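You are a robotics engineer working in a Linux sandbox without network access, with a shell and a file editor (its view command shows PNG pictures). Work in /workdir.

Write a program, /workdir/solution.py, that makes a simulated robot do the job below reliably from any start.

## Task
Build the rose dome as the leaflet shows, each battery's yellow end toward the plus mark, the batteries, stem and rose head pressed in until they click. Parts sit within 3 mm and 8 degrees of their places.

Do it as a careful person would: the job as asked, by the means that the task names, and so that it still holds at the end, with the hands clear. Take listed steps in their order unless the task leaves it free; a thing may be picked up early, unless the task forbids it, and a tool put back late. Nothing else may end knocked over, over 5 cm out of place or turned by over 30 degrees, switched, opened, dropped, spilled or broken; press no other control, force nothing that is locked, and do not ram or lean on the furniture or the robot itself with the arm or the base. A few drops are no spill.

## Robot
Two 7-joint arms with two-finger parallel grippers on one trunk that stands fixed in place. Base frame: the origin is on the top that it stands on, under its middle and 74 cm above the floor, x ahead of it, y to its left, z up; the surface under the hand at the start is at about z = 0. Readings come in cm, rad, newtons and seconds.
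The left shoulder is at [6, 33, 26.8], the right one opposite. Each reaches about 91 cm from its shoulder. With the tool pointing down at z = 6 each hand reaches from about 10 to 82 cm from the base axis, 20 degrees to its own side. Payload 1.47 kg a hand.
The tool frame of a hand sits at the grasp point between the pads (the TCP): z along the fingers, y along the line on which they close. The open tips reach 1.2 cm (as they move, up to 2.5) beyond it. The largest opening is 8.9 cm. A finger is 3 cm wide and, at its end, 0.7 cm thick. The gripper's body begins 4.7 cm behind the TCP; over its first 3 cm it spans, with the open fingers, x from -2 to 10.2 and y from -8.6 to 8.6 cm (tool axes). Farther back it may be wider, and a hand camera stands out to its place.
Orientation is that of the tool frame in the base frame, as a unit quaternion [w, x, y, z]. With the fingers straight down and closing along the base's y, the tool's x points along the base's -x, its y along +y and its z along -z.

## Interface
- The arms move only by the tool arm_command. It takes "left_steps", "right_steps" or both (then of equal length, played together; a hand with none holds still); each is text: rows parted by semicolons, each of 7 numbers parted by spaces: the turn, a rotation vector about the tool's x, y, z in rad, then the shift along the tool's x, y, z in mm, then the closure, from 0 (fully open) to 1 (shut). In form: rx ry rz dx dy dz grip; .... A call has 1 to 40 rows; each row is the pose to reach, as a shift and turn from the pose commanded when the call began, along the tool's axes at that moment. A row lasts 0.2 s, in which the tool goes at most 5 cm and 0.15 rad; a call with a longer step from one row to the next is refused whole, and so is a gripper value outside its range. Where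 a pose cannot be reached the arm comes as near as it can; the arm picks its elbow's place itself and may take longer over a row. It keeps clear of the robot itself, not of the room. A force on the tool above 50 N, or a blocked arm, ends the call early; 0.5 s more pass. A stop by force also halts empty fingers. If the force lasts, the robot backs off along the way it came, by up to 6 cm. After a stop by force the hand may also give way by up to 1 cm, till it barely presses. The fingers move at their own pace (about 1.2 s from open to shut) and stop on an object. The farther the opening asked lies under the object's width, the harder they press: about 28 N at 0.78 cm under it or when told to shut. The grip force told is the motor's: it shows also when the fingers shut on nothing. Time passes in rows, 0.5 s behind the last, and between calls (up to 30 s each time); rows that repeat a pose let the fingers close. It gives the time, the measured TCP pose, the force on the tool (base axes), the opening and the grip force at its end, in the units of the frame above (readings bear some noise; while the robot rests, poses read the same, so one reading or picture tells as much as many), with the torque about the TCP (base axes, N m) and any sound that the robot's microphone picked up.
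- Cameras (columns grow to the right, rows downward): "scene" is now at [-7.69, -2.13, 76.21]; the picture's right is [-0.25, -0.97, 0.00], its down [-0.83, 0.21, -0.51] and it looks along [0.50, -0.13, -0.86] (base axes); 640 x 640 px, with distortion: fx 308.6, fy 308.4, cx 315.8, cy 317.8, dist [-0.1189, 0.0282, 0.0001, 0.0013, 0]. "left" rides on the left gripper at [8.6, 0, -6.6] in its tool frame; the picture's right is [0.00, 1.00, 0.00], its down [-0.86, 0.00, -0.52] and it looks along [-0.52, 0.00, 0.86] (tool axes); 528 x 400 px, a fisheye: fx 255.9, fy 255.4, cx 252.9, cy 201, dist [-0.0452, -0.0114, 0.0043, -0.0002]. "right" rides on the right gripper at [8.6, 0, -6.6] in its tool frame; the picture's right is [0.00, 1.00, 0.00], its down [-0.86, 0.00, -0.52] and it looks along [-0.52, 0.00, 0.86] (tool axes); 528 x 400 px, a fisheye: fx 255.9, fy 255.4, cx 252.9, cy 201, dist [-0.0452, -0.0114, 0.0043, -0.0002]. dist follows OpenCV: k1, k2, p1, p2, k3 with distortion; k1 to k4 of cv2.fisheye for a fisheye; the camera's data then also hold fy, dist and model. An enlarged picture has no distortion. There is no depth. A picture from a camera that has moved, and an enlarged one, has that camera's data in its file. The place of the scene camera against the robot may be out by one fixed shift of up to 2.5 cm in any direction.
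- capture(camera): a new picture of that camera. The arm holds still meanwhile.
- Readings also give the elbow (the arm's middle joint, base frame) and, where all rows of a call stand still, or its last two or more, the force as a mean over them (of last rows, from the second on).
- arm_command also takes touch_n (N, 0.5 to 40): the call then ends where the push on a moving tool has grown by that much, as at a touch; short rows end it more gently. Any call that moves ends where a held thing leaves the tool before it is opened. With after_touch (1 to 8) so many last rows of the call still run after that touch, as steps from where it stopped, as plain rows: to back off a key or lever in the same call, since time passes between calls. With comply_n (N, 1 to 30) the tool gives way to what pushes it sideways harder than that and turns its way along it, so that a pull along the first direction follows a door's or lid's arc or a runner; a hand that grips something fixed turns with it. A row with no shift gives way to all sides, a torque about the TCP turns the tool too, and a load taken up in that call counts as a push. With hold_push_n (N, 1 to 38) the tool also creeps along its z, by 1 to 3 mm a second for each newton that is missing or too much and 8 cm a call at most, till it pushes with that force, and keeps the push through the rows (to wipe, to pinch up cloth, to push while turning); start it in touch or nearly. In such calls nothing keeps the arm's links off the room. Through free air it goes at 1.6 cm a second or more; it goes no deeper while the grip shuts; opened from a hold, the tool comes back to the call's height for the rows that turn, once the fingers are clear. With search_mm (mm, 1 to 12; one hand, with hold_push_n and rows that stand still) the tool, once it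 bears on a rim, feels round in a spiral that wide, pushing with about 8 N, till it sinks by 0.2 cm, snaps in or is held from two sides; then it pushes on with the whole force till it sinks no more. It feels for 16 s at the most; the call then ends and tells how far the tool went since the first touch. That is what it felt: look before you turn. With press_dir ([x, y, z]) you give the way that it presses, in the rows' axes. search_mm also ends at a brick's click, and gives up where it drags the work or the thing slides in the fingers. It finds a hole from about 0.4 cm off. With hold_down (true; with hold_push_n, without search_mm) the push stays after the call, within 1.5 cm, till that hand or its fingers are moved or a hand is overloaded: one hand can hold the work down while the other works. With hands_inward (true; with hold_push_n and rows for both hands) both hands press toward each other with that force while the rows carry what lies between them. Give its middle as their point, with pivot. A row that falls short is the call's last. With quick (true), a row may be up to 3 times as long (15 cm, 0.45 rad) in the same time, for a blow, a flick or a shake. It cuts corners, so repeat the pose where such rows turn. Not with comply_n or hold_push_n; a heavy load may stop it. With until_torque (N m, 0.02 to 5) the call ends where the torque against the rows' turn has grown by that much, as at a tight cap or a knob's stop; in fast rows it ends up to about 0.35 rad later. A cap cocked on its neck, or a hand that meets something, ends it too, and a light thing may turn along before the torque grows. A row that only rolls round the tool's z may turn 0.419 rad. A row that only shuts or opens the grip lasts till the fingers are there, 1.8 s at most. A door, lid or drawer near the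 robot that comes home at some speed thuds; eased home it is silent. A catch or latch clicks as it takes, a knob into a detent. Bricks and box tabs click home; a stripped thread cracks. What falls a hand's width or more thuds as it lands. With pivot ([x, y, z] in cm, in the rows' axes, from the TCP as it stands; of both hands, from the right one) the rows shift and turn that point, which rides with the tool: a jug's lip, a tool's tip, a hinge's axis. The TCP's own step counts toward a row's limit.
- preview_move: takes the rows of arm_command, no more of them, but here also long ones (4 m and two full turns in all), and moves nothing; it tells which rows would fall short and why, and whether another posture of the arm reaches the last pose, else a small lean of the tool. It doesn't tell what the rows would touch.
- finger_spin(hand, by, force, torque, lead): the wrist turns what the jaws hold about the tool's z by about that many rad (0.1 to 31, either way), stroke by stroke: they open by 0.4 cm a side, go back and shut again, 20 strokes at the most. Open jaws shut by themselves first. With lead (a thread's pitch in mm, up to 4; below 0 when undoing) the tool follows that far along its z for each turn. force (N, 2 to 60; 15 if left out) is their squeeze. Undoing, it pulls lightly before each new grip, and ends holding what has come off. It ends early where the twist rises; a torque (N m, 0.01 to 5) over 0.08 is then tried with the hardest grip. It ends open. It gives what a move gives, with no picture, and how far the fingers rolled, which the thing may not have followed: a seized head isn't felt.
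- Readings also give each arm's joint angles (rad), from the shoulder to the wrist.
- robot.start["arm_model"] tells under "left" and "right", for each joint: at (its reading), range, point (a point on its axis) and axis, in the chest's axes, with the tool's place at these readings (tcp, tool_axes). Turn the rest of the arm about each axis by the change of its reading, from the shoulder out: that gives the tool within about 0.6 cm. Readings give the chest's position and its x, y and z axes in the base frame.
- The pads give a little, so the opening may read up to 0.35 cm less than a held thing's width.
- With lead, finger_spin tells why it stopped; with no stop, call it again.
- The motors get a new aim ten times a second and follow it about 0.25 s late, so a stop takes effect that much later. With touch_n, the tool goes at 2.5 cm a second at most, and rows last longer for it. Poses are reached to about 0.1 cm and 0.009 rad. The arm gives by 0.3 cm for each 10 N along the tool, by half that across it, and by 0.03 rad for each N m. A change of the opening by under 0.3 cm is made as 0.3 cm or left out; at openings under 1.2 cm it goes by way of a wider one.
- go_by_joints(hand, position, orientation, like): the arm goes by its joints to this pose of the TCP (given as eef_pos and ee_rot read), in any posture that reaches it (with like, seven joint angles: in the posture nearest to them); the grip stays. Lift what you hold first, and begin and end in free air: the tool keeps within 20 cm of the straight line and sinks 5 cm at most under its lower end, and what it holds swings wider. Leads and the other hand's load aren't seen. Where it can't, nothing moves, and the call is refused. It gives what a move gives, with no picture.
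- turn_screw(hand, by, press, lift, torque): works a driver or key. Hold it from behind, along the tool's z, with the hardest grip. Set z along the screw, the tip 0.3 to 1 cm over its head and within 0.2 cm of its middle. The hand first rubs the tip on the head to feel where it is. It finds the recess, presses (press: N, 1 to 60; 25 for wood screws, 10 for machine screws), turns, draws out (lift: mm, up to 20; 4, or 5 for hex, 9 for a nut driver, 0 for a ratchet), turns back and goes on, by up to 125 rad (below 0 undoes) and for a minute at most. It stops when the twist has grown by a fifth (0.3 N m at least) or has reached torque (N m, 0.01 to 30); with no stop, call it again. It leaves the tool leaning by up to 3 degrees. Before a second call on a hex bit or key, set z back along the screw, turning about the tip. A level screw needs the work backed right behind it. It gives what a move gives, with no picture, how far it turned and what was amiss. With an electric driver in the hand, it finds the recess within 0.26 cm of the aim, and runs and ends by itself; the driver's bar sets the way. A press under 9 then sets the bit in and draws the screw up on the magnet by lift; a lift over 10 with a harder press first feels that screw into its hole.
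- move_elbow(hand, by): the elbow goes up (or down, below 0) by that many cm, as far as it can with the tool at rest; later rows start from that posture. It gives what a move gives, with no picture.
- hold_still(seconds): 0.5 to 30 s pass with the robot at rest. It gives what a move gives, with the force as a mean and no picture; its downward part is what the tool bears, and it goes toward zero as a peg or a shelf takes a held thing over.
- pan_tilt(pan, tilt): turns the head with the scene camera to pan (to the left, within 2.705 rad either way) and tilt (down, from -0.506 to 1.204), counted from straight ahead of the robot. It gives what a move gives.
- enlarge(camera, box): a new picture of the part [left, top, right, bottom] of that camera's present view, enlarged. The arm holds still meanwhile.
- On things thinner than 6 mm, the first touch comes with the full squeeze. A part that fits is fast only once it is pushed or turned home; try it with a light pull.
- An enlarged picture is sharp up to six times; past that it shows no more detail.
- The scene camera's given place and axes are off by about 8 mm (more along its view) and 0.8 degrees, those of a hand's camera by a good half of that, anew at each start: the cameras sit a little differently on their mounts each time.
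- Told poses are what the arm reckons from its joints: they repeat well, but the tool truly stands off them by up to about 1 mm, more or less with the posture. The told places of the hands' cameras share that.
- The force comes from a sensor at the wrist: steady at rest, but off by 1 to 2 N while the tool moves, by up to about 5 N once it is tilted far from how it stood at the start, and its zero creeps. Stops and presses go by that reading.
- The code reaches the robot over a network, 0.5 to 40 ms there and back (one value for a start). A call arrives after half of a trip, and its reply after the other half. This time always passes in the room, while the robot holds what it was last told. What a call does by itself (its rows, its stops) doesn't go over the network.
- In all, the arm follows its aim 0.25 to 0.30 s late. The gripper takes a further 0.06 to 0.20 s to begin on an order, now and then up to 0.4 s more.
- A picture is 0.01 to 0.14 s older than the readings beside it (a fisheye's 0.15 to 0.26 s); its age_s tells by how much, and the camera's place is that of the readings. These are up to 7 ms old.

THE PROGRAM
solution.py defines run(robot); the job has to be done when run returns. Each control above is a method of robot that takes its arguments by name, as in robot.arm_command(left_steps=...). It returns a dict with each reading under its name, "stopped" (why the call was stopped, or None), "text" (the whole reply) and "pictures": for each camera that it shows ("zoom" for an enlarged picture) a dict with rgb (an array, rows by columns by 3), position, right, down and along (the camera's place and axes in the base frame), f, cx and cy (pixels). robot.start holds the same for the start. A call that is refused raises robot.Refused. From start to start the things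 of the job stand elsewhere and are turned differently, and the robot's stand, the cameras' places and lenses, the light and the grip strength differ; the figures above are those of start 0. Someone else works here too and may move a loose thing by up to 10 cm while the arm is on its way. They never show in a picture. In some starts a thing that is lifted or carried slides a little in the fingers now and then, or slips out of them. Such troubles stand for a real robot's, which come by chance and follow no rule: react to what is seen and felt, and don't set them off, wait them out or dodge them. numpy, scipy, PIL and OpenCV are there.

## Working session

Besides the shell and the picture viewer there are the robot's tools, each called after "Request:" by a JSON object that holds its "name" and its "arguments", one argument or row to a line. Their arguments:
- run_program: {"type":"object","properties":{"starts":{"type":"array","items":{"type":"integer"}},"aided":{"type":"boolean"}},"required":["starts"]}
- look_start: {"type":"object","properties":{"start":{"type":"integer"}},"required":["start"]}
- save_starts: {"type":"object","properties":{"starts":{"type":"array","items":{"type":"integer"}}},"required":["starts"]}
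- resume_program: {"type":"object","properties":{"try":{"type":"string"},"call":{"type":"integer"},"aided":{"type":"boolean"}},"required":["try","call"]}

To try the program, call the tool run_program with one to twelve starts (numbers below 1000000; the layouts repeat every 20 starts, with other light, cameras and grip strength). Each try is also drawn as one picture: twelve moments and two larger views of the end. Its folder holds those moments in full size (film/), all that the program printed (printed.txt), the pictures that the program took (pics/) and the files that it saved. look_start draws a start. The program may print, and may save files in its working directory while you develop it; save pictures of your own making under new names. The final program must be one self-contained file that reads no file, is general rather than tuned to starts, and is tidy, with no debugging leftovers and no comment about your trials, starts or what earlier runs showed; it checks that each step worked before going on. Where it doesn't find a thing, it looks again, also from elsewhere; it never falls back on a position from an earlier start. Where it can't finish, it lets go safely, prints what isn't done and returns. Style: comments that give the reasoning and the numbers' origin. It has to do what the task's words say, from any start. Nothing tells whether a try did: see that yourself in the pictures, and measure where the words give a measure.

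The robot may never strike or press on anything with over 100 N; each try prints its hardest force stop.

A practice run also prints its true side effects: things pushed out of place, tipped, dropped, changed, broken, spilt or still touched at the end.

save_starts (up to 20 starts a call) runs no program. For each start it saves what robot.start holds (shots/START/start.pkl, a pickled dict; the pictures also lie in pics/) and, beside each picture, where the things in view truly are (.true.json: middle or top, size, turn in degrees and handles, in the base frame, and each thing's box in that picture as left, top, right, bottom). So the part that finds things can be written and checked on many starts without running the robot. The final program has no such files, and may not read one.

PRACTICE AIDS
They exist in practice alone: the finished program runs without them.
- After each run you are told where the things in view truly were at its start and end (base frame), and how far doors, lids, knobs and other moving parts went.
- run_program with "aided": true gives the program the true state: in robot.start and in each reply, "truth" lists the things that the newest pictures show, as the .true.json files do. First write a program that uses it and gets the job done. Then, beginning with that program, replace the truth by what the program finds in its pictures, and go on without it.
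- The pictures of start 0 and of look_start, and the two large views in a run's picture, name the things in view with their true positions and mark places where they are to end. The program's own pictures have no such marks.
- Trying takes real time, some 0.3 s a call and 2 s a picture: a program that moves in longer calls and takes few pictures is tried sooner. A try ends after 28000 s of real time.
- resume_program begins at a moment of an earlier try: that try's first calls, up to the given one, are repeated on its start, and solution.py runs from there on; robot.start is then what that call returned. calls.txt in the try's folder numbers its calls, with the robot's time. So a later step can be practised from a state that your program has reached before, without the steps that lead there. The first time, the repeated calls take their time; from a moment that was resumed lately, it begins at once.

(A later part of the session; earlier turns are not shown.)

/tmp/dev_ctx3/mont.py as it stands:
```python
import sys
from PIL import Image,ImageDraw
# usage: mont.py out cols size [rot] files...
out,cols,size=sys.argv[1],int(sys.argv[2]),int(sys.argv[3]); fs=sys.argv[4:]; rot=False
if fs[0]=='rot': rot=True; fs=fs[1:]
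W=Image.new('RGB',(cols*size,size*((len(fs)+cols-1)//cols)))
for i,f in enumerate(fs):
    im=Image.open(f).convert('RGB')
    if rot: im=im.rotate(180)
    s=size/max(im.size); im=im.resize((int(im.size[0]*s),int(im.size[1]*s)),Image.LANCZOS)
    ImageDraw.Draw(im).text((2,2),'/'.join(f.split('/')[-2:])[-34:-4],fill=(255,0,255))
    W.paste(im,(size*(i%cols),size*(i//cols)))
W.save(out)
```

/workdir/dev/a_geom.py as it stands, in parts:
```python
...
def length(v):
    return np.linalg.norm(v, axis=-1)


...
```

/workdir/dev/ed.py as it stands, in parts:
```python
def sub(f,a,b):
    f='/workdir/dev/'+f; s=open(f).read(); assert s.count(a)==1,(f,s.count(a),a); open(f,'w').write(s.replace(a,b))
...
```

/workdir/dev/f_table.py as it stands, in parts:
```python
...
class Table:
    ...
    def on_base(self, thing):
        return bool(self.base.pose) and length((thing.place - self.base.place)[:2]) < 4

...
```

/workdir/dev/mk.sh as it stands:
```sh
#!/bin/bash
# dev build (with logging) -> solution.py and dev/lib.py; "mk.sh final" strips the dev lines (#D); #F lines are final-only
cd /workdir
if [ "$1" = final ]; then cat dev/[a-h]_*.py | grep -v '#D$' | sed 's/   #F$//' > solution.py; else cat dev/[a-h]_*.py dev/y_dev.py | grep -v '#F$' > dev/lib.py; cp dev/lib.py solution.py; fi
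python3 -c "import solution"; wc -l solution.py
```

```bash
cd /workdir && cat dev/h_job.py
```

```text
# ---------------------------------------------------------------- the job

SEEN = 0.3      # the share of an outline that has to be found for a thing to count as there
ATTEMPTS = 5


def approach(tool):
    """The way to a grip: from where the fingers clear the part, along them, then straight down."""
    return [tool.shifted(2 * UP - 5.2 * tool.axis), tool.shifted(2 * UP), tool]


class Job(Cell):
    """Builds the dome, part by part: take it, line it up, lower it, press it, look at it."""

    def build(self):
        if not resumed(self):   #D
            self.survey()   #D
        self.survey()   #F
        for part in self.parts:
            if part.seat: continue   #D
            checkpoint(self, part)   #D
            lost = None
            for attempt in range(ATTEMPTS):
                try:
                    log("=====", part.name, self.last["clock"])   #D
                    if attempt:
                        self.let_go()
                    if lost:
                        self.find(lost)
                    self.build_in(part)
                    break
                except Trouble as trouble:
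                    print(f"{part.name}: {trouble}")
                    log("TROUBLE", part.name, trouble)   #D
                    lost = trouble.thing if isinstance(trouble, Lost) else None
            else:
                part.seat = None
                raise Trouble(f"the {part.name} would not go in")

    def build_in(self, part):
        if part.seat is None:
            for thing in (self.base, part):
                if thing.pose is None:
                    self.find(thing)
            hand = self.take(part, self.ways_in)
            if hand is None:
                self.make_way(part)
                hand = self.take(part, self.ways_in)
            if hand is None:
                raise Trouble("no hand has room to take it and build it in")
            self.put_in(hand)
        self.inspect(part)

    def make_way(self, part):
        """Set a neighbour aside that is in the way, or else the part itself, for a better grip."""
        loose = sorted((other for other in self.parts if other.pose and not other.seat and other is not self.stem),
                       key=lambda other: length(other.place - part.place))
        in_the_way = [other for other in loose[:4] if other is not part and self.plan(part, self.ways_in(part), [other])]
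        for other in in_the_way + [part] * (part in loose):
            log("MAKE WAY", other.name)   #D
            hand = self.take(other, self.ways_aside)
            if hand:
                self.gauge_held(hand)
                return self.set_down(hand, self.ways_aside(other))

    # ---- choosing

    def free_seats(self, part):
        taken = [other.seat.p for other in self.built()[1:] if other.name == part.name]
        return [seat for seat in part.seats() if all(length(seat.p - p) > 1 for p in taken)]

    def build_top(self):
        return max(thing.top + (thing.seat.p[2] if thing.seat else 0) for thing in self.built())

    def ways_in(self, part):
        """The part's last stretch to each of its seats, from 2 cm over all that is built so far."""
        seats = [self.base.pose * seat for seat in self.free_seats(part)]
        return [[Pose(at_height(seat.p, self.build_top() + 2), seat.R), seat] for seat in seats]

    def ways_aside(self, part):
        """Its last stretch to a bare patch of the table, near by and in easy reach, in eight turns."""
        pose = part.pose or self.origin
        place = pose(part.middle)
        spots = np.mgrid[20:51:2.5, -50:51:2.5, 1:2].reshape(3, -1).T
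        # Tall things need a wider berth than flat ones: the gripper's body is 8 cm wider than the fingers.
        room = np.min([np.minimum(distance(spots), distance(spots + 9 * UP) - 8 * (distance(spots + 9 * UP) < 14))
                       for distance in self.obstacles([part])[1:]], 0)
        room = np.minimum(room, length(spots[:, None, :2] - FEET).min(1) - 15)
        spot = spots[(np.minimum(room, part.core + 8) - 0.05 * length(spots - place)).argmax()]
        turned_round = [upright(at_height(spot, -self.floor(place)), turn) * Pose(-at_height(place, 0)) * pose
                        for turn in ROUND[::2]]
        return [[end.shifted(6 * UP), end] for end in turned_round]

    def reach(self, hand, ways, gap, touched):
        """What each of the tool's ways costs this hand, with the other one parked."""
        keys = np.round([[*way[-1].p, *way[-1].R.ravel()] for way in ways], 2) + 0.0
        _, first, back = np.unique(keys, axis=0, return_index=True, return_inverse=True)
        return hand.postures([ways[i] for i in first], gap, touched, other=False)[0][back.ravel()]

    def touched(self, part):
        """What the hand comes near on purpose when it takes the part."""
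        return [part] + self.built() * self.on_base(part)

    def finger_room(self, part, ignore=()):
        """For each grip, the room round the fingers while they close."""
        fingers = np.vstack([finger_spheres(gap) for gap in np.linspace(np.mean(part.widths), part.wide, 3)])
        takes = [part.pose * grip for grip, _ in part.grips]
        # Raised by 0.45 cm, so that what the part stands on does not count as being in the way.
        spheres = placed(np.array([take.p + 0.45 * UP for take in takes]), np.array([take.R for take in takes]), fingers)
        return room_left(spheres, self.obstacles(self.touched(part) + list(ignore)))

    def plan(self, part, ends, ignore=()):
        """The hands and grips (by number) that can take the part and bring it down one of the ways ends, the best first."""
        takes = [approach(part.pose * grip)[::2] for grip, _ in part.grips]
        puts = [[pose * grip for pose in way] for grip, _ in part.grips for way in ends]
        room = self.finger_room(part, ignore)
        own = np.array([cost for _, cost in part.grips]) + 12 * np.maximum(0, 0.55 - room) + 2.5 * part.tries
        own[room < -0.15] = np.inf
        options = []
        for hand in self.hands:
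            costs = own + self.reach(hand, takes, part.wide, self.touched(part) + list(ignore))
            if np.isfinite(costs).any():
                costs += self.reach(hand, puts, np.mean(part.widths), self.built()).reshape(len(takes), -1).min(1)
                options += [(cost, hand, k) for k, cost in enumerate(costs) if np.isfinite(cost)]
        options.sort(key=lambda option: option[0])
        log("plan", part.name, len(options), [(round(c, 1), h.name[0], round(float(np.arcsin(-part.grips[k][0].R[2, 0])), 2), room[k].round(2)) for c, h, k in options[:3]])   #D
        return [option[1:] for option in options]

    # ---- taking

    def take(self, part, ends):
        """Look at the part, grip it and lift it; gives the hand, or None if there is no room for that.

        ends(part) gives the ways down which the part is to go afterwards.
        """
        on_base = self.on_base(part)
        if not on_base:
            options = self.plan(part, ends(part))
            self.glance(options[0][0] if options else self.hands[int(part.place[1] < 0)], part)
        for _ in range(3):
            before, room = part.pose, self.finger_room(part)
            for hand, k in self.plan(part, ends(part))[:6]:
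                hand.set_gap(part.wide)
                grip = part.grips[k][0]
                way = approach(before * grip)[::2]
                views = self.sight(hand, way[0], part.extent(before), way, self.touched(part))
                if views:
                    hand.glide(way[0])
                    break
            else:
                return None
            pose, score = part.gauge_built(views, before) if on_base and part.green else part.gauge(views, before)
            show(f"take_{part.name}", views, [(pose, part.outline)])   #D
            log("gauge", pose.p, "moved", pose.p - before.p, "yaw %.1f tilt %.1f score %.2f" % (np.degrees(pose.yaw), np.degrees(pose.tilt), score))   #D
            if score < SEEN:
                part.tries[k] += 1
                part.misses.append(part.place)
                raise Trouble("from close by it is not where it was seen")
            self.record(part, pose)
            # The grip was chosen for the rough pose; it holds good if the exact one is much the same.
            if (length(pose(grip.p) - before(grip.p)) < 1.2 and length(rotvec(pose.R @ before.R.T)) < 0.4
                    and self.finger_room(part)[k] > min(0.3, room[k] - 0.1)):
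                break
        part.tries[k] += 1
        hover, over, tool = approach(part.pose * grip)
        hand.glide(hover)
        if hand.follow([over, tool], step=0.5, touch_n=5) and hand.pose.p[2] - tool.p[2] > 0.25:
            raise Trouble("the fingers met something on their way down")
        hand.set_gap(part.squeeze)
        log("closed", hand.gap, hand.reading("finger_force"), "off", hand.pose.p - tool.p, "F", hand.force)   #D
        if not hand.grips(part):
            raise Trouble(f"the fingers closed to {hand.gap:.1f} cm, and not on it")
        hand.part, hand.held, self.origin = part, hand.pose.inverse() * part.pose, part.pose
        self.record(part, None)
        if on_base:
            hand.glide(tool.shifted((self.build_top() + 2 - self.origin.p[2]) * UP), step=1.2)
        else:
            hand.glide(over, hover, step=1.2)
        return hand

    def gauge_held(self, hand):
        """See how the part sits in the fingers now."""
        part = hand.part
        points = hand.held(part.held_outline(hand.held.inverse()(hand.camera.p))[:, :3])
        middle, radius = points.mean(0), length(points - points.mean(0)).max()
        here = hand.aim
        if part.green:
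            hand.follow([self.backdrop(hand, here(middle), radius + 0.3)])
        view = hand.shot(hand.pose(points), 1.5)
        log("backdrop", hand.aim.p - here.p)   #D
        hand.glide(here)
        guess = view.tool * hand.held
        view.load = ()
        pose, score = part.gauge_held(view, guess)
        show(f"held_{part.name}", view, [(pose, part.held_outline)])   #D
        log("held", (pose.p - guess.p) @ view.tool.R, np.degrees(rotvec(pose.R @ guess.R.T) @ view.tool.R), "score %.2f" % score, "gap", hand.gap)   #D
        if score >= SEEN:
            hand.held = view.tool.inverse() * pose

    # ---- building in

    def landmarks(self):
        """Outlines in the base's frame: one by which the build is found, and that of its free top."""
        if not self.cover.seat:
            return base_outline, base_outline
        if self.dome.seat:
            return (moved(self.dome.seat, knob_outline),) * 2
        if not self.stem.seat:
            return moved(self.cover.seat, cover_outline), post_outline
        mound = moved(self.cover.seat, moss_outline)
        bare = self.built()[-1]
        if bare is self.stem or bare.height + bare.top < 11:
            low = POST_TOP + 0.6 if bare is self.stem else bare.height + 1.9
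            return mound, lambda eye: shaft_outline(low, self.stem.height + STEM_LENGTH, eye)
        return mound, mound

    def gauge_base(self, views, only=None):
        whole, top = (only, only) if only else self.landmarks()
        turn = 0.05 if whole is base_outline else FIXED
        standing = upright(at_height(self.base.pose.p, 0), self.base.pose.yaw)
        pose, score = locate(views, whole, [standing], 1.6, [0.3, 0.3, 0.04, FIXED, FIXED, turn])
        if score < 0.7 * SEEN:   # the build itself hides much of it
            show("lost_base", views, [(pose, whole)])   #D
            raise Lost(self.base)
        exact, share = fit(views, top, pose, [0.08, 0.08, 0.03, FIXED, FIXED, FIXED], 0.15)
        show("base", views, [(pose, whole), (exact, top)])   #D
        log("base", pose.p, "moved", pose.p - self.base.pose.p, "yaw %.1f score %.2f" % (np.degrees(pose.yaw), score), "top", exact.p - pose.p, "%.2f" % share)   #D
        self.record(self.base, exact if share > 0.5 else pose)

    def line_up(self, hand, part):
        """Bring the part over the best of its seats and measure both; gives that seat."""
        seats = self.free_seats(part)
        ways = [[pose * hand.held.inverse() for pose in way] for way in self.ways_in(part)]
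        costs = self.reach(hand, ways, hand.gap, self.built())
        points = self.base.pose(np.vstack([all_round(outline) for outline in self.landmarks()]))
        for i in np.argsort(costs)[:4]:
            views = np.isfinite(costs[i]) and self.sight(hand, ways[i][0], points, ways[i], self.built())
            if views:
                self.gauge_base(views)
                self.gauge_held(hand)
                hand.glide(ways[i][0])
                return seats[i]
        raise Trouble("there is no room to bring it over the base")

    def touch_down(self, hand, goal):
        """Go straight down till the load bears on something; gives how far over goal, or None."""
        stopped = hand.follow([Pose(at_height(hand.aim.p, goal.p[2] - 0.8), goal.R)], step=0.4, touch_n=3)
        log("lowered", hand.pose.p - goal.p, "F", hand.force - self.unloaded, "M", hand.reading("moment"), hand.gap)   #D
        return hand.pose.p[2] - goal.p[2] if stopped else None

    def lower(self, hand, pose):
        """Lower the part to pose, feeling for the way in where it lands on a rim. True when it is down."""
        part = hand.part
        goal = pose * hand.held.inverse()
        clicks, before, searched = self.clicks, np.inf, False
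        hand.glide(Pose(at_height(goal.p, hand.aim.p[2]), goal.R))
        self.unloaded = hand.force
        for _ in range(8):
            over = self.touch_down(hand, goal)
            if self.clicks > clicks or over is None or over < part.slack:
                return self.clicks > clicks or over is not None
            stuck, before = over > before - 0.1, over
            may_search = over < part.lead + 0.6 and not (part.squeeze or part.heavy)
            if stuck and (searched or not may_search):
                return False
            searched = may_search and (stuck or over > part.lead - 0.6)
            if searched:
                hand.send([hand.aim] * 3, hold_push_n=7, search_mm=4,
                          press_dir=[round(float(v), 3) for v in -hand.aim.R[2]])
                log("SEARCH", hand.pose.p - goal.p, self.last["text"][:0], self.last["stopped"])   #D
                if self.clicks > clicks:
                    return True
            else:
                # It rubs on its guide: give way to the side by what the arm yields, 0.015 cm a newton.
                hand.send([hand.aim.shifted(0.02 * (hand.force - self.unloaded) * [1, 1, 0])])
        return False

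    def press(self, hand, clicks):
        """Push down in steps of up to 8 N till the part clicks; 40 N is more than any of them needs."""
        # A push from a bent arm also pushes toward its shoulder; the aim is moved against that.
        out = hand.aim.p - hand.chain.shoulder
        sway = out * [1, 1, 0] * out[2] / (out[:2] @ out[:2])
        for _ in range(26):
            felt = hand.force - self.unloaded
            if self.clicks > clicks or felt[2] > 40:
                break
            sink = 0.03 * min(8, 44 - felt[2])
            stopped = hand.send([hand.aim.shifted(sink * (sway - UP) + 0.01 * felt * [1, 1, 0])])
            log("  press", hand.pose.p, hand.force - self.unloaded, hand.gap)   #D
            if stopped:
                break
        hand.send([Pose(hand.pose.p, hand.aim.R)])
        return self.clicks > clicks

    def withdrawn(self, hand):
        """The tool's pose raised in the plane of the pads, till the fingers are 2 cm over the build."""
        across = hand.aim.R[:, 1]
        way = UP - across * across[2]
        lowest = hand.aim(finger_spheres(hand.gap)[:, :3])[:, 2].min() - 0.35
        return hand.aim.shifted(max(self.build_top() + 2 - lowest, 0) * way / way[2])

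    def put_in(self, hand):
        """Carry the hand's part to the base, low over the table, set it in its place and let go."""
        part = hand.part
        for _ in range(3):
            seat, clicks = self.line_up(hand, part), self.clicks
            above = hand.aim
            if self.lower(hand, self.base.pose * seat) and (not part.click or self.press(hand, clicks)):
                hand.part, part.seat = None, seat
                self.record(part, self.base.pose * seat)
                self.builder = hand, self.base.pose.inverse() * self.withdrawn(hand)
                hand.set_gap(part.loose)
                return hand.glide(self.withdrawn(hand), step=1.5)
            hand.glide(Pose(at_height(hand.aim.p, above.p[2]), hand.aim.R), step=1.0)
        raise Trouble("it does not go home")

    def inspect(self, part):
        """See that the part stays in its place with the hand clear of it; if not, it counts as loose again."""
        hand, above = self.builder
        points = part.pose(all_round(band_outline)) if part is self.dome else part.extent(part.pose)
        sights = (self.sight(hand, self.base.pose * Pose(R=rot(turn * UP)) * above, points)
                  for turn in (0, 0.8, -0.8, 1.6, -1.6, np.pi))
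        views = next(filter(None, sights), None)
        if not views:
            raise Trouble("there is no room to look at it in its place")
        if part is self.dome:   # both edges in the same pictures: the camera's errors cancel
            self.gauge_base(views, moved(self.cover.seat, moss_outline))
        due = part.pose
        pose, score = part.gauge_built(views, due)
        off, turn = pose.p - due.p, length(rotvec(pose.R @ due.R.T))
        show(f"inspect_{part.name}", views, [(pose, part.outline)])   #D
        log("inspect", off, "turn %.1f score %.2f" % (np.degrees(turn), score))   #D
        if score < SEEN:
            part.seat = None
            raise Lost(part)
        if length(off[:2]) > part.play or abs(off[2]) > max(0.45, part.play) or turn > np.radians(6.5):
            part.seat, part.pose = None, pose
            raise Trouble(f"it sits {length(off):.1f} cm and {np.degrees(turn):.0f} degrees off its place")
        if part is not self.parts[-1]:
            self.glance(hand, self.base)

    # ---- putting aside

    def set_down(self, hand, ends):
        """Put what the hand holds down at the end of one of these ways of the part, and go up."""
        part = hand.part
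        chosen = hand.go([[pose * hand.held.inverse() for pose in way] for way in ends], touched=self.boards)
        if chosen is None:
            raise Trouble(f"there is no room to put the {part.name} down")
        self.unloaded = hand.force   #D
        self.touch_down(hand, ends[chosen][-1] * hand.held.inverse())
        self.record(part, hand.pose * hand.held)
        hand.part = None
        hand.set_gap(part.wide)
        hand.glide(*approach(hand.aim)[1::-1], step=1.5)
        self.overhead(hand, part.place)

    def let_go(self):
        """After trouble: put back what a hand holds, open the fingers and go up."""
        for hand in self.hands:
            if hand.part:
                hand.follow([hand.aim.shifted(UP)])
                self.set_down(hand, [[self.origin.shifted(6 * UP), self.origin]])
            elif hand.pose.p[2] < 28:
                hand.set_gap(min(hand.gap + 1.2, FULL_GAP))
                hand.follow(approach(hand.aim)[1::-1], step=1.5)
                self.overhead(hand, hand.pose.p)

    def stand_back(self):
        """Leave both hands empty and out at the sides."""
        for step in (self.let_go, self.let_go, *(partial(self.park, hand) for hand in self.hands)):
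            try:
                step()
            except (Trouble, self.robot.Refused) as trouble:
                print(f"While standing back: {trouble}.")


def run(robot):
    job = Job(robot)
    try:
        job.build()
    except (Trouble, robot.Refused) as trouble:
        print(f"Stopped: {trouble}.")
        log("GAVE UP", trouble)   #D
    job.stand_back()
    undone = [part.name for part in job.parts if part.seat is None]
    print(f"Not built in: {', '.join(undone)}." if undone else "The rose dome is built.")
    log("END", job.last["clock"])   #D
```

```bash
cd /workdir && export OMP_NUM_THREADS=1 && python3 - <<'E'
import sys; sys.path.insert(0,'dev'); from ed import *
sub('dev/f_table.py',"return bool(self.base.pose) and length((thing.place - self.base.place)[:2]) < 4","return bool(self.base.pose and length((thing.place - self.base.place)[:2]) < 4)")
E
cat dev/ed.py; dev/mk.sh; (timeout 560 python3 dev/fake.py 0 2 4 6 9 > /tmp/f1.txt 2>&1 &) ; timeout 560 python3 dev/fake.py 10 12 14 15 18; sleep 5; cat /tmp/f1.txt
```

```text
def sub(f,a,b):
    f='/workdir/dev/'+f; s=open(f).read(); assert s.count(a)==1,(f,s.count(a),a); open(f,'w').write(s.replace(a,b))
def cut(f,a,b,new):
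    f='/workdir/dev/'+f; s=open(f).read(); i=s.index(a); j=s.index(b,i+1) if b else len(s); open(f,'w').write(s[:i]+new+s[j:])
2107 solution.py
Traceback (most recent call last):
  File "/workdir/dev/fake.py", line 55, in <module>
    try: j.build_in(p); out.append([h for h in j.hands if h.pose.p[0]>0][0].name[0])
         ~~~~~~~~~~^^^
  File "/workdir/dev/lib.py", line 1721, in build_in
    hand = self.take(part, self.ways_in)
  File "/workdir/dev/fake.py", line 44, in take
    def take(s,p,e): s.robot.part=p; return tk(s,p,e)
                                            ~~^^^^^^^
  File "/workdir/dev/lib.py", line 1814, in take
    options = self.plan(part, ends(part))
  File "/workdir/dev/lib.py", line 1792, in plan
    room = self.finger_room(part, ignore)
  File "/workdir/dev/lib.py", line 1786, in finger_room
    return room_left(spheres, self.obstacles(self.touched(part) + list(ignore)))
                                             ~~~~~~~~~~~~^^^^^^
  File "/workdir/dev/lib.py", line 1778, in touched
    return [part] + self.built() * self.on_base(part)
                    ~~~~~~~~~~~~~^~~~~~~~~~~~~~~~~~~~
TypeError: can't multiply sequence by non-int of type 'numpy.bool'Traceback (most recent call last):
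  File "<stdin>", line 2, in <module>
  File "/workdir/dev/ed.py", line 2, in sub
    f='/workdir/dev/'+f; s=open(f).read(); assert s.count(a)==1,(f,s.count(a),a); open(f,'w').write(s.replace(a,b))
                           ~~~~^^^
FileNotFoundError: [Errno 2] No such file or directory: '/workdir/dev/dev/f_table.py'
Traceback (most recent call last):
  File "/workdir/dev/fake.py", line 55, in <module>
    try: j.build_in(p); out.append([h for h in j.hands if h.pose.p[0]>0][0].name[0])
         ~~~~~~~~~~^^^
  File "/workdir/dev/lib.py", line 1721, in build_in
    hand = self.take(part, self.ways_in)
  File "/workdir/dev/fake.py", line 44, in take
    def take(s,p,e): s.robot.part=p; return tk(s,p,e)
                                            ~~^^^^^^^
  File "/workdir/dev/lib.py", line 1814, in take
    options = self.plan(part, ends(part))
  File "/workdir/dev/lib.py", line 1792, in plan
    room = self.finger_room(part, ignore)
  File "/workdir/dev/lib.py", line 1786, in finger_room
    return room_left(spheres, self.obstacles(self.touched(part) + list(ignore)))
                                             ~~~~~~~~~~~~^^^^^^
  File "/workdir/dev/lib.py", line 1778, in touched
    return [part] + self.built() * self.on_base(part)
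                    ~~~~~~~~~~~~~^~~~~~~~~~~~~~~~~~~~
TypeError: can't multiply sequence by non-int of type 'numpy.bool'
```

```bash
cd /workdir && export OMP_NUM_THREADS=1 && python3 - <<'E'
import sys; sys.path.insert(0,'dev'); from ed import *
sub('f_table.py',"return bool(self.base.pose) and length((thing.place - self.base.place)[:2]) < 4","return bool(self.base.pose and length((thing.place - self.base.place)[:2]) < 4)")
E
dev/mk.sh; (timeout 560 python3 dev/fake.py 0 2 4 6 9 > /tmp/f1.txt 2>&1 &) ; timeout 560 python3 dev/fake.py 10 12 14 15 18; sleep 5; cat /tmp/f1.txt
```

```text
2107 solution.py
10 24s 91 168 r r r r l l l l l r l
12 24s 81 158 r l l l l l l l r r r
14 23s 96 158 l r r r l r l l r r r
15 23s 83 158 r r r r l l l l l r l
18 22s 89 158 l r r r l l l l l r l
0 23s 93 158 l r r r l r r r l r r
2 24s 83 158 l l l l l l l l r r l
4 21s 85 158 l l r l l l l l l r r
6 26s 87 168 r r r r l l l l l r r
9 24s 100 158 l l l r l r l r l r r
```

Request:
{"name": "run_program", "arguments": {
  "starts": [63,65,67,68,71,73,76,79]
}}

```text
start 63: the program ran to its end; ended at 1000 s after 699 calls; force stops 0; side effects: none; picture: runs/034_start63/film.png
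truly, at the start (base frame, cm): marble dome base middle [42.8, 1.6, 3.2], turned 41.0 degrees; moss cover middle [11.3, -12.4, 2.0], turned 71.0 degrees; light ring middle [64.5, 31.7, 0.6], turned 3.0 degrees; large leaf pair middle [9.4, 13.4, 0.9], turned 48.0 degrees; small leaf trio middle [33.8, 56.5, 0.9], turned 41.0 degrees; sepal star middle [45.1, 18.6, 0.6], turned -162.0 degrees; clear dome middle [45.4, -23.5, 10.4], turned 5.0 degrees; satin bow middle [30.3, -19.8, 1.4], turned 59.0 degrees; battery middle [22.0, -8.4, 0.7], turned 127.0 degrees; battery middle [28.2, -7.0, 0.7], turned 64.0 degrees; rose stem middle [47.8, 44.0, 5.1], turned -90.0 degrees; silk rose head middle [31.9, 17.7, 2.2], turned 167.0 degrees; battery rest middle [26.5, 21.2, 0.6], turned -95.0 degrees; leaflet middle [68.2, -4.4, 13.3], turned -90.0 degrees; peg board middle [43.8, 35.5, 1.4], turned -90.0 degrees; floral foam block middle [73.0, -45.8, 5.5], turned -99.0 degrees
truly, at the end (base frame, cm): marble dome base middle [42.5, 1.6, 3.2], turned 41.0 degrees; moss cover middle [42.5, 1.6, 4.4], turned 89.0 degrees; light ring middle [42.6, 1.5, 5.8], turned -49.0 degrees; large leaf pair middle [42.5, 1.5, 7.8], turned -141.0 degrees; small leaf trio middle [42.6, 1.0, 9.5], turned -81.0 degrees; sepal star middle [42.4, 1.6, 11.0], turned -175.0 degrees; clear dome middle [42.4, 1.5, 12.0], turned 23.0 degrees; satin bow middle [30.3, -19.8, 1.4], turned 59.0 degrees; battery middle [44.3, -0.6, 3.4], turned 40.0 degrees; battery middle [40.6, 3.8, 3.5], turned 41.0 degrees; rose stem middle [42.5, 1.6, 8.7], turned -117.0 degrees; silk rose head middle [42.5, 1.7, 14.7], turned 26.0 degrees
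dome: the base is gone from where it was
dome: the base is gone from where it was
dome: the base is gone from where it was
dome: the base is gone from where it was
dome: the base is gone from where it was
Stopped: the dome would not go in.
Not built in: dome, bow.

start 65: the program ran to its end; ended at 845 s after 684 calls; force stops 0; side effects: none; picture: runs/034_start65/film.png
truly, at the start (base frame, cm): marble dome base middle [38.6, -12.0, 3.2], turned -7.0 degrees; moss cover middle [20.1, -19.7, 2.0], turned -148.0 degrees; light ring middle [22.4, -0.5, 0.6], turned -76.0 degrees; large leaf pair middle [30.7, 30.4, 0.9], turned 85.0 degrees; small leaf trio middle [44.0, 38.1, 1.9], turned -176.0 degrees; sepal star middle [8.4, 14.2, 0.6], turned 98.0 degrees; clear dome middle [44.5, -35.6, 10.4], turned 102.0 degrees; satin bow middle [28.9, -34.9, 1.4], turned -120.0 degrees; battery middle [40.7, 4.4, 0.7], turned 104.0 degrees; battery middle [11.7, -0.9, 0.7], turned 143.0 degrees; rose stem middle [48.3, 42.4, 5.1], turned -87.0 degrees; silk rose head middle [21.6, 15.7, 3.2], turned -121.0 degrees; leaflet middle [60.7, -2.0, 13.3], turned -90.0 degrees; peg board middle [44.7, 33.7, 1.4], turned -87.0 degrees; battery rest middle [22.1, 15.6, 0.6], turned -86.0 degrees
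truly, at the end (base frame, cm): marble dome base middle [38.6, -12.0, 3.2], turned -6.0 degrees; moss cover middle [38.6, -11.9, 4.4], turned -130.0 degrees; light ring middle [38.7, -12.0, 5.8], turned -99.0 degrees; large leaf pair middle [38.7, -11.9, 7.8], turned -10.0 degrees; small leaf trio middle [38.5, -11.4, 9.5], turned 110.0 degrees; sepal star middle [38.5, -11.8, 11.0], turned 135.0 degrees; clear dome middle [38.7, -12.0, 12.0], turned 159.0 degrees; satin bow middle [28.9, -34.9, 1.4], turned -120.0 degrees; battery middle [38.3, -14.8, 3.5], turned -7.0 degrees; battery middle [38.9, -9.1, 3.5], turned -7.0 degrees; rose stem middle [38.6, -12.0, 8.7], turned -96.0 degrees; silk rose head middle [38.7, -11.8, 14.7], turned 21.0 degrees
moss cover: the fingers closed to 0.0 cm, and not on it
leaf trio: the fingers met something on their way down
dome: the base is gone from where it was
dome: the base is gone from where it was
dome: the base is gone from where it was
dome: the base is gone from where it was
dome: the base is gone from where it was
Stopped: the dome would not go in.
Not built in: dome, bow.

start 67: the program ran to its end; ended at 764 s after 597 calls; force stops 0; side effects: none; picture: runs/034_start67/film.png
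truly, at the start (base frame, cm): marble dome base middle [35.3, -5.9, 3.2], turned -105.0 degrees; moss cover middle [24.0, -24.3, 2.0], turned 170.0 degrees; light ring middle [49.3, -14.1, 0.6], turned -114.0 degrees; large leaf pair middle [37.8, 35.3, 1.9], turned 38.0 degrees; small leaf trio middle [19.1, 0.2, 1.7], turned 66.0 degrees; sepal star middle [32.6, 11.4, 0.6], turned 79.0 degrees; clear dome middle [46.1, -28.0, 10.4], turned -1.0 degrees; satin bow middle [29.8, -40.0, 1.4], turned -153.0 degrees; battery middle [35.4, -21.6, 0.7], turned -40.0 degrees; battery middle [61.9, 25.3, 0.7], turned 120.0 degrees; rose stem middle [47.8, 34.0, 5.1], turned -90.0 degrees; silk rose head middle [23.4, 20.9, 2.0], turned -109.0 degrees; leaflet middle [66.3, -3.3, 13.3], turned -87.0 degrees; peg board middle [43.8, 25.5, 1.4], turned -90.0 degrees; battery rest middle [16.1, -0.3, 0.6], turned -87.0 degrees
truly, at the end (base frame, cm): marble dome base middle [35.3, -6.2, 3.2], turned -105.0 degrees; moss cover middle [35.3, -6.2, 4.4], turned 155.0 degrees; light ring middle [35.3, -6.2, 5.8], turned -109.0 degrees; large leaf pair middle [35.3, -6.1, 7.8], turned -111.0 degrees; small leaf trio middle [35.9, -6.0, 9.5], turned 12.0 degrees; sepal star middle [35.5, -6.1, 11.0], turned 35.0 degrees; clear dome middle [35.2, -6.2, 12.0], turned 25.0 degrees; satin bow middle [29.8, -40.0, 1.4], turned -153.0 degrees; battery middle [38.1, -6.9, 3.4], turned -105.0 degrees; battery middle [32.5, -5.4, 3.5], turned -105.0 degrees; rose stem middle [35.3, -6.2, 8.7], turned -179.0 degrees; silk rose head middle [35.2, -6.1, 14.7], turned 103.0 degrees
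dome: the base is gone from where it was
dome: the base is gone from where it was
dome: it sits 0.3 cm and 0 degrees off its place
dome: from close by it is not where it was seen
dome: from close by it is not where it was seen
Stopped: the dome would not go in.
Not built in: dome, bow.

start 68: the program ran to its end; ended at 949 s after 680 calls; force stops 0; side effects: none; picture: runs/034_start68/film.png
truly, at the start (base frame, cm): marble dome base middle [37.1, 5.5, 3.2], turned 0.0 degrees; moss cover middle [15.7, -17.6, 2.0], turned 173.0 degrees; light ring middle [31.1, 31.8, 0.6], turned -12.0 degrees; large leaf pair middle [28.6, 39.5, 0.9], turned -180.0 degrees; small leaf trio middle [50.3, 33.0, 1.9], turned 12.0 degrees; sepal star middle [28.1, 19.5, 0.6], turned -150.0 degrees; clear dome middle [46.9, -32.9, 10.4], turned 84.0 degrees; satin bow middle [30.9, -27.7, 1.4], turned -34.0 degrees; battery middle [22.7, -2.4, 0.7], turned 111.0 degrees; battery middle [26.7, 25.3, 0.7], turned -167.0 degrees; rose stem middle [50.0, 43.4, 5.1], turned -95.0 degrees; silk rose head middle [8.7, 12.0, 2.0], turned 88.0 degrees; peg board middle [45.2, 35.3, 1.4], turned -95.0 degrees; leaflet middle [58.4, 0.0, 13.3], turned -90.0 degrees; battery rest middle [16.8, 9.5, 0.6], turned -60.0 degrees
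truly, at the end (base frame, cm): marble dome base middle [36.8, 5.5, 3.2], turned 0.0 degrees; moss cover middle [36.9, 5.5, 4.4], turned 128.0 degrees; light ring middle [36.8, 5.6, 5.8], turned 1.0 degrees; large leaf pair middle [36.9, 5.5, 7.8], turned -180.0 degrees; small leaf trio middle [37.5, 5.5, 9.5], turned -2.0 degrees; sepal star middle [36.7, 5.4, 11.0], turned -145.0 degrees; clear dome middle [36.8, 5.4, 12.0], turned 129.0 degrees; satin bow middle [30.9, -27.7, 1.4], turned -34.0 degrees; battery middle [36.8, 2.6, 3.5], turned 0.0 degrees; battery middle [36.8, 8.4, 3.5], turned 0.0 degrees; rose stem middle [36.8, 5.5, 8.7], turned -137.0 degrees; silk rose head middle [36.8, 5.4, 14.7], turned -148.0 degrees
dome: from close by it is not where it was seen
dome: the base is gone from where it was
dome: the base is gone from where it was
dome: the base is gone from where it was
dome: the base is gone from where it was
Stopped: the dome would not go in.
Not built in: dome, bow.

start 71: the program ran to its end; ended at 856 s after 657 calls; force stops 0; side effects: none; picture: runs/034_start71/film.png
truly, at the start (base frame, cm): marble dome base middle [36.3, -1.8, 3.2], turned -92.0 degrees; moss cover middle [17.6, -21.7, 2.0], turned 163.0 degrees; light ring middle [11.2, 6.8, 0.6], turned -155.0 degrees; large leaf pair middle [46.0, 42.0, 1.9], turned -80.0 degrees; small leaf trio middle [35.5, 23.5, 0.9], turned 0.0 degrees; sepal star middle [21.6, 23.7, 0.6], turned -110.0 degrees; clear dome middle [47.1, -26.4, 10.4], turned 115.0 degrees; satin bow middle [30.9, -43.3, 1.4], turned -133.0 degrees; battery middle [30.4, -14.4, 0.7], turned 160.0 degrees; battery middle [43.6, 11.6, 0.7], turned 29.0 degrees; rose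 stem middle [53.1, 42.0, 5.1], turned -86.0 degrees; silk rose head middle [60.4, 29.8, 2.3], turned 23.0 degrees; peg board middle [49.7, 33.3, 1.4], turned -86.0 degrees; battery rest middle [28.3, 14.5, 0.6], turned -90.0 degrees; leaflet middle [67.8, -7.0, 13.3], turned -92.0 degrees
truly, at the end (base frame, cm): marble dome base middle [36.3, -1.9, 3.2], turned -92.0 degrees; moss cover middle [36.3, -1.8, 4.4], turned 70.0 degrees; light ring middle [36.4, -1.9, 5.8], turned 137.0 degrees; large leaf pair middle [36.4, -1.9, 7.8], turned -88.0 degrees; small leaf trio middle [36.9, -1.6, 9.5], turned 31.0 degrees; sepal star middle [36.2, -2.0, 11.0], turned -161.0 degrees; clear dome middle [36.3, -1.9, 12.0], turned 139.0 degrees; satin bow middle [30.9, -43.3, 1.4], turned -133.0 degrees; battery middle [33.4, -1.8, 3.5], turned -92.0 degrees; battery middle [39.2, -2.0, 3.5], turned -92.0 degrees; rose stem middle [36.3, -1.9, 8.7], turned -176.0 degrees; silk rose head middle [36.4, -1.9, 14.7], turned -50.0 degrees
dome: the base is gone from where it was
dome: the base is gone from where it was
dome: the base is gone from where it was
dome: the base is gone from where it was
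dome: the base is gone from where it was
Stopped: the dome would not go in.
Not built in: dome, bow.

start 73: the program ran to its end; ended at 737 s after 579 calls; force stops 0; side effects: none; picture: runs/034_start73/film.png
truly, at the start (base frame, cm): marble dome base middle [36.9, -10.9, 3.2], turned 173.0 degrees; moss cover middle [11.8, -13.3, 2.0], turned 29.0 degrees; light ring middle [55.3, 23.8, 0.6], turned 51.0 degrees; large leaf pair middle [24.6, 38.0, 0.9], turned 131.0 degrees; small leaf trio middle [30.1, 26.6, 1.9], turned -60.0 degrees; sepal star middle [63.7, 31.2, 0.6], turned 20.0 degrees; clear dome middle [56.5, -32.5, 10.4], turned 104.0 degrees; satin bow middle [37.5, -38.4, 1.4], turned 18.0 degrees; battery middle [23.2, -9.9, 0.7], turned -36.0 degrees; battery middle [26.3, 6.6, 0.7], turned -41.0 degrees; rose stem middle [43.6, 41.2, 5.1], turned -101.0 degrees; silk rose head middle [50.3, 13.3, 2.0], turned 109.0 degrees; battery rest middle [28.3, 14.5, 0.6], turned -90.0 degrees; leaflet middle [66.6, -2.3, 13.3], turned -92.0 degrees; peg board middle [38.0, 33.7, 1.4], turned -101.0 degrees
truly, at the end (base frame, cm): marble dome base middle [36.8, -10.9, 3.2], turned 173.0 degrees; moss cover middle [36.9, -10.9, 4.4], turned 89.0 degrees; light ring middle [36.8, -10.9, 5.8], turned -7.0 degrees; large leaf pair middle [36.8, -10.9, 7.8], turned 172.0 degrees; small leaf trio middle [37.1, -11.5, 9.5], turned -68.0 degrees; sepal star middle [37.0, -11.0, 11.0], turned -47.0 degrees; clear dome middle [36.8, -11.0, 12.0], turned 164.0 degrees; satin bow middle [37.5, -38.4, 1.4], turned 18.0 degrees; battery middle [37.2, -8.0, 3.5], turned 172.0 degrees; battery middle [36.5, -13.8, 3.5], turned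 172.0 degrees; rose stem middle [36.8, -10.9, 8.7], turned -177.0 degrees; silk rose head middle [36.8, -10.8, 14.7], turned 69.0 degrees
dome: the base is gone from where it was
dome: the base is gone from where it was
dome: the base is gone from where it was
dome: the base is gone from where it was
dome: the base is gone from where it was
Stopped: the dome would not go in.
Not built in: dome, bow.

start 76: the program ran to its end; ended at 862 s after 625 calls; force stops 0; side effects: none; picture: runs/034_start76/film.png
truly, at the start (base frame, cm): marble dome base middle [27.9, -2.3, 3.2], turned 149.0 degrees; moss cover middle [4.9, -16.2, 2.0], turned 17.0 degrees; light ring middle [39.0, -18.3, 0.6], turned 58.0 degrees; large leaf pair middle [55.6, 27.0, 0.9], turned -147.0 degrees; small leaf trio middle [40.4, 20.3, 1.9], turned 153.0 degrees; sepal star middle [44.1, -6.5, 0.6], turned 32.0 degrees; clear dome middle [42.7, -35.9, 10.4], turned -149.0 degrees; satin bow middle [26.6, -36.6, 1.4], turned 23.0 degrees; battery middle [44.9, 9.4, 0.7], turned 155.0 degrees; battery middle [13.6, 11.0, 0.7], turned -57.0 degrees; rose stem middle [41.9, 40.0, 5.1], turned -88.0 degrees; silk rose head middle [34.5, 27.5, 3.3], turned -93.0 degrees; peg board middle [38.1, 31.4, 1.4], turned -88.0 degrees; battery rest middle [23.3, 14.5, 0.6], turned -90.0 degrees; leaflet middle [60.7, -2.0, 13.3], turned -90.0 degrees
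truly, at the end (base frame, cm): marble dome base middle [27.2, -2.1, 3.2], turned 149.0 degrees; moss cover middle [27.2, -2.1, 4.4], turned -58.0 degrees; light ring middle [27.2, -2.2, 5.8], turned 104.0 degrees; large leaf pair middle [27.1, -2.2, 7.8], turned 148.0 degrees; small leaf trio middle [26.6, -1.8, 9.5], turned 148.0 degrees; sepal star middle [27.3, -2.1, 11.0], turned 3.0 degrees; clear dome middle [27.1, -2.2, 12.0], turned -47.0 degrees; satin bow middle [26.6, -36.6, 1.4], turned 23.0 degrees; battery middle [28.7, 0.4, 3.6], turned 148.0 degrees; battery middle [25.6, -4.6, 3.4], turned 149.0 degrees; rose stem middle [27.2, -2.1, 8.7], turned -164.0 degrees; silk rose head middle [27.3, -2.1, 14.7], turned -35.0 degrees
dome: the dome has slipped out of the fingers
dome: the base is gone from where it was
dome: the base is gone from where it was
dome: the base is gone from where it was
dome: it sits 0.3 cm and 0 degrees off its place
Stopped: the dome would not go in.
Not built in: dome, bow.

start 79: the program ran to its end; ended at 466 s after 324 calls; force stops 0; side effects: none; picture: runs/034_start79/film.png
truly, at the start (base frame, cm): marble dome base middle [35.8, 13.0, 3.2], turned -90.0 degrees; moss cover middle [39.9, -2.8, 2.0], turned -174.0 degrees; light ring middle [20.3, 4.1, 0.6], turned -60.0 degrees; large leaf pair middle [50.2, 34.0, 1.9], turned -114.0 degrees; small leaf trio middle [18.2, 36.9, 0.9], turned -121.0 degrees; sepal star middle [24.2, 16.4, 0.6], turned -17.0 degrees; clear dome middle [38.3, -19.1, 10.4], turned 25.0 degrees; satin bow middle [9.7, -12.6, 1.4], turned 24.0 degrees; battery middle [48.3, 18.4, 0.7], turned -100.0 degrees; battery middle [42.5, 26.1, 0.7], turned 47.0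 degrees; rose stem middle [47.9, 52.5, 5.1], turned -87.0 degrees; silk rose head middle [26.2, 48.2, 2.0], turned 140.0 degrees; peg board middle [44.4, 43.8, 1.4], turned -87.0 degrees; leaflet middle [66.1, 15.6, 13.3], turned -93.0 degrees; battery rest middle [28.3, 29.5, 0.6], turned -90.0 degrees
truly, at the end (base frame, cm): marble dome base middle [35.7, 13.1, 3.2], turned -89.0 degrees; moss cover middle [39.9, -2.8, 2.0], turned -174.0 degrees; light ring middle [20.3, 4.1, 0.6], turned -60.0 degrees; large leaf pair middle [50.2, 34.0, 1.9], turned -114.0 degrees; small leaf trio middle [18.2, 36.9, 0.9], turned -121.0 degrees; sepal star middle [24.2, 16.4, 0.6], turned -17.0 degrees; clear dome middle [38.3, -19.1, 10.4], turned 25.0 degrees; satin bow middle [9.7, -12.6, 1.4], turned 24.0 degrees; battery middle [38.6, 13.1, 3.5], turned -90.0 degrees; battery middle [44.1, 16.5, 0.7], turned 133.0 degrees; rose stem middle [47.9, 52.5, 5.1], turned -87.0 degrees; silk rose head middle [26.2, 48.2, 2.0], turned 140.0 degrees
battery: the fingers closed to 0.0 cm, and not on it
battery: the fingers met something on their way down
battery: no hand has room to take it and build it in
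battery: the fingers met something on their way down
battery: no hand has room to take it and build it in
Stopped: the battery would not go in.
Not built in: battery, moss cover, light ring, stem, leaf pair, leaf trio, sepal star, rose head, dome, bow.
```

```bash
cd /workdir && python3 dev/sum.py runs/034* | grep -E '^(##|dome|battery)' | cut -c1-400; grep -n -A30 '===== dome' runs/034_start73/log.txt | head -60 | cut -c1-200
```

```text
## 034_start63
battery: g.71 c1.43 b.79z-.01 h[-.11 -.01 -.].84 v.6 p8.9 *snap p1. i[-.05 .09 -.04]t0.7 .59 L
battery: g.77 c1.43 b.79z-.01 h[-.02 .06 .].86 v.53 p5. *snap p4.7 i[.04 .09 .04]t0.4 .64 L
dome: g.36 c2.16 b.34z. h[.09 .07 -.].72 v-.11 <TROUBLE dome the base is gone from where it was>
dome: <FIND base> <TROUBLE dome the base is gone from where it was>
dome: <FIND base> <TROUBLE dome the base is gone from where it was>
dome: <FIND base> <TROUBLE dome the base is gone from where it was>
dome: <FIND base> <TROUBLE dome the base is gone from where it was> <GAVE UP the dome would not go in> <END 1000.3>
## 034_start65
battery: g.73 c1.44 b.80z-.04 h[-. .13 -.01].72 v.45 p1.2 *snap p12.4 i[.04 -.01 .1]t0.3 .59 L
battery: g.74 c1.44 b.76z.03 h[-.11 -.09 .].90 v.62 p1. *snap p6.9 i[.03 .02 -.04]t0.1 .62 L
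dome: g.36 c2.17 b.35z. h[-.06 -.11 -.].72 v-.08 <TROUBLE dome the base is gone from where it was>
dome: <FIND base> <TROUBLE dome the base is gone from where it was>
dome: <FIND base> <TROUBLE dome the base is gone from where it was>
dome: <FIND base> <TROUBLE dome the base is gone from where it was>
dome: <FIND base> <TROUBLE dome the base is gone from where it was> <GAVE UP the dome would not go in> <END 845.1>
## 034_start67
battery: g.75 c1.43 b.77z-.04 h[.04 .12 .].77 v.58 p4.7 *snap p5.2 i[. .04 -.01]t0.5 .48 L
battery: g.60 c1.43 b.79z.02 h[-.07 .01 .].93 v.53 p6.6 *snap p4.6 i[-.06 -.02 .04]t0.9 .52 L
dome: g.34 c2.16 b.29z. h[-.01 -.06 -.01].77 v-. <TROUBLE dome the base is gone from where it was>
dome: <FIND base> <TROUBLE dome the base is gone from where it was>
dome: <FIND base> b.24z-.01 i[-.31 -.01 -.]t0.0 .35 <TROUBLE dome it sits 0.3 cm and 0 degrees off its place>
dome: g.26 <TROUBLE dome from close by it is not where it was seen>
dome: g.23 <TROUBLE dome from close by it is not where it was seen> <GAVE UP the dome would not go in> <END 764.4>
## 034_start68
battery: g.80 c1.44 b.80z.01 h[.04 -.07 .].83 v.48 p7.3 *snap p7.3 i[-.08 .04 .04]t0.0 .63 L
battery: g.78 c1.44 b.80z.02 h[-.03 .15 -.].81 v.5 p9.7 *snap p11.4 i[-.08 -.04 .06]t0.4 .63 R
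dome: g.26 <TROUBLE dome from close by it is not where it was seen>
dome: g.36 c2.11 b.35z. h[.19 -.05 .].70 v-.07 <TROUBLE dome the base is gone from where it was>
dome: <FIND base> <TROUBLE dome the base is gone from where it was>
dome: <FIND base> b.26z-. i[-.11 -.1 -.]t0.0 .42 R <TROUBLE dome the base is gone from where it was>
dome: <FIND base> b.26z-. i[-.12 -.09 -.]t0.0 .43 R <TROUBLE dome the base is gone from where it was> <GAVE UP the dome would not go in> <END 948.6>
## 034_start71
battery: g.78 c1.44 b.75z.05 h[-.16 .02 -.].87 v.51 p1.3 *snap p7.3 i[. -.04 .02]t0.8 .56 L
battery: g.76 c1.44 b.60z-.02 h[-.12 .02 .].87 v.51 p4.3 *snap p3.4 i[-. .01 .04]t0.7 .55 L
dome: g.33 c2.11 b.28z. h[-.02 -.05 .].68 v-.06 <TROUBLE dome the base is gone from where it was>
dome: <FIND base> <TROUBLE dome the base is gone from where it was>
dome: <FIND base> <TROUBLE dome the base is gone from where it was>
dome: <FIND base> <TROUBLE dome the base is gone from where it was>
dome: <FIND base> <TROUBLE dome the base is gone from where it was> <GAVE UP the dome would not go in> <END 855.9>
## 034_start73
battery: g.70 c1.44 b.81z-.04 h[-.14 .02 .01].87 v.43 p5.2 *snap p4.1 i[.01 .02 .07]t0.8 .62 L
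battery: g.73 c1.4 b.81z-.02 h[-.15 .01 -.].97 v.37 p4.9 *snap p6.1 i[.03 -.02 -.04]t0.4 .65 L
dome: g.35 c2.13 b.32z. h[.01 .09 -.01].71 v-.12 <TROUBLE dome the base is gone from where it was>
dome: <FIND base> <TROUBLE dome the base is gone from where it was>
dome: <FIND base> <TROUBLE dome the base is gone from where it was>
dome: <FIND base> <TROUBLE dome the base is gone from where it was>
dome: <FIND base> <TROUBLE dome the base is gone from where it was> <GAVE UP the dome would not go in> <END 737.5>
## 034_start76
battery: g.74 c1.43 b.82z.01 h[-.08 .08 -.].78 v.54 p4.4 *snap p7.5 i[-.09 -.03 .07]t0.8 .60 R
battery: g.77 c1.43 b.79z-.01 h[-.03 .05 .01].90 v.54 p5.9 *snap p7.9 i[-.05 -.03 -.02]t0.5 .60 R
dome: g.34 c2.17 <SLIP dome [ 42.76 -35.8 6.07] 0.0 16.1 stopped in row 7 (right hand): the held thing left the tool; the comman> <TROUBLE dome the dome has slipped out of the fingers>
dome: <FIND dome> g.36 c2.2 b.30z. h[.13 .05 -.].70 v-.06 <TROUBLE dome the base is gone from where it was>
dome: <FIND base> <TROUBLE dome the base is gone from where it was>
dome: <FIND base> <TROUBLE dome the base is gone from where it was>
dome: <FIND base> b.28z-.01 i[-.03 -.26 -.]t0.0 .40 <TROUBLE dome it sits 0.3 cm and 0 degrees off its place> <GAVE UP the dome would not go in> <END 861.9>
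## 034_start79
battery: g.79 c1.43 b.72z-.01 h[-.14 .12 -.].79 v.51 p5.7 *snap p8.8 i[-.1 .08 -.04]t0.1 .70 L
battery: g.80 c0.0 <TROUBLE battery the fingers closed to 0.0 cm, and not on it>
battery: <MOVED battery [42.55 26.1 -0.14] [44.3 16.35 0. ]> g.71 <TROUBLE battery the fingers met something on their way down>
battery: g.73 <MAKE WAY battery> g.75 g.70 <TROUBLE battery no hand has room to take it and build it in>
battery: g.72 g.72 <TROUBLE battery the fingers met something on their way down>
battery: g.64 <MAKE WAY battery> g.58 g.58 <TROUBLE battery no hand has room to take it and build it in> <GAVE UP the battery would not go in> <END 465.9>
193:===== dome 605.6
194-plan dome 80 [(0.6, 'r', -0.0, 6.9), (0.6, 'r', -0.0, 7.83), (0.6, 'r', -0.0, 7.2)]
195-  [059_glance_dome cpu 54]
196-glance dome right [ 56.41 -32.61   0.  ] missing []
197-plan dome 78 [(0.3, 'r', -0.0, 7.54), (0.3, 'r', -0.0, 7.26), (0.3, 'r', -0.0, 8.7)]
198-  [060_take_dome cpu 56]
199-gauge [ 56.54 -32.51  -0.19] moved [ 0.13  0.1  -0.19] yaw 0.0 tilt 0.0 score 0.35
200-closed 2.13 28.2 off [0.01 0.03 0.02] F [ 1.7 -0.3  0.2]
201-  [061_base cpu 56]
202-base [ 37.03 -10.92   0.  ] moved [-0.03 -0.13  0.  ] yaw 172.4 score 0.32 top [-0.  0.  0.] 0.32
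203-backdrop [0. 0. 0.]
204-  [062_held_dome cpu 57]
205-held [ 0.01  0.09 -0.01] [-0.1  -0.53 -0.  ] score 0.71 gap 2.13
206-lowered [-0.    0.01 -0.12] F [-0.4  0.5  0.4] M [-0.02, 0.27, 0.04] 2.13
207-  [063_lost_base cpu 57]
208-TROUBLE dome the base is gone from where it was
209:===== dome 666.5
210-FIND base
211-  [064_find cpu 57]
212-  [065_find cpu 58]
213-  [066_lost_base cpu 58]
214-TROUBLE dome the base is gone from where it was
215:===== dome 681.0
216-FIND base
217-  [067_find cpu 58]
218-  [068_find cpu 59]
219-  [069_lost_base cpu 59]
220-TROUBLE dome the base is gone from where it was
221:===== dome 695.5
222-FIND base
223-  [070_find cpu 59]
224-  [071_find cpu 60]
225-  [072_lost_base cpu 60]
226-TROUBLE dome the base is gone from where it was
227:===== dome 711.6
228-FIND base
229-  [073_find cpu 60]
230-  [074_find cpu 61]
231-  [075_lost_base cpu 61]
232-TROUBLE dome the base is gone from where it was
233-GAVE UP the dome would not go in
234-END 737.5
```

```bash
cd /workdir && cat dev/mont.py && python3 dev/mont.py /tmp/a.jpg 1056 1600 runs/034_start73/s060* runs/034_start73/s061* runs/034_start73/s063*
```

```text
import sys
from PIL import Image,ImageDraw
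# usage: mont.py out width height files...  (rows of pictures, each scaled to height)
out,width,size=sys.argv[1],int(sys.argv[2]),int(sys.argv[3]); x=y=0; P=[]
for f in sys.argv[4:]:
    im=Image.open(f).convert('RGB'); s=size/im.size[1]; im=im.resize((int(im.size[0]*s),size),Image.LANCZOS)
    ImageDraw.Draw(im).text((2,2),'/'.join(f.split('/')[-2:])[-34:-4],fill=(255,0,255))
    if x+im.size[0]>width: x=0; y+=size
    P.append((im,x,y)); x+=im.size[0]
W=Image.new('RGB',(max(x+im.size[0] for im,x,y in P),y+size))
for im,x,y in P: W.paste(im,(x,y))
W.save(out)
```

View /tmp/a.jpg

```text
read_image /tmp/a.jpg failed: ret.returncode=1, ret.stderr=b'convert: the picture is 3200x6400 pixels; each side may be at most 4096\n'
```

```bash
cd /workdir && python3 dev/mont.py /tmp/a.jpg 1000 480 runs/034_start73/s060* runs/034_start73/s061* runs/034_start73/s063*
```

```text
(no output)
```

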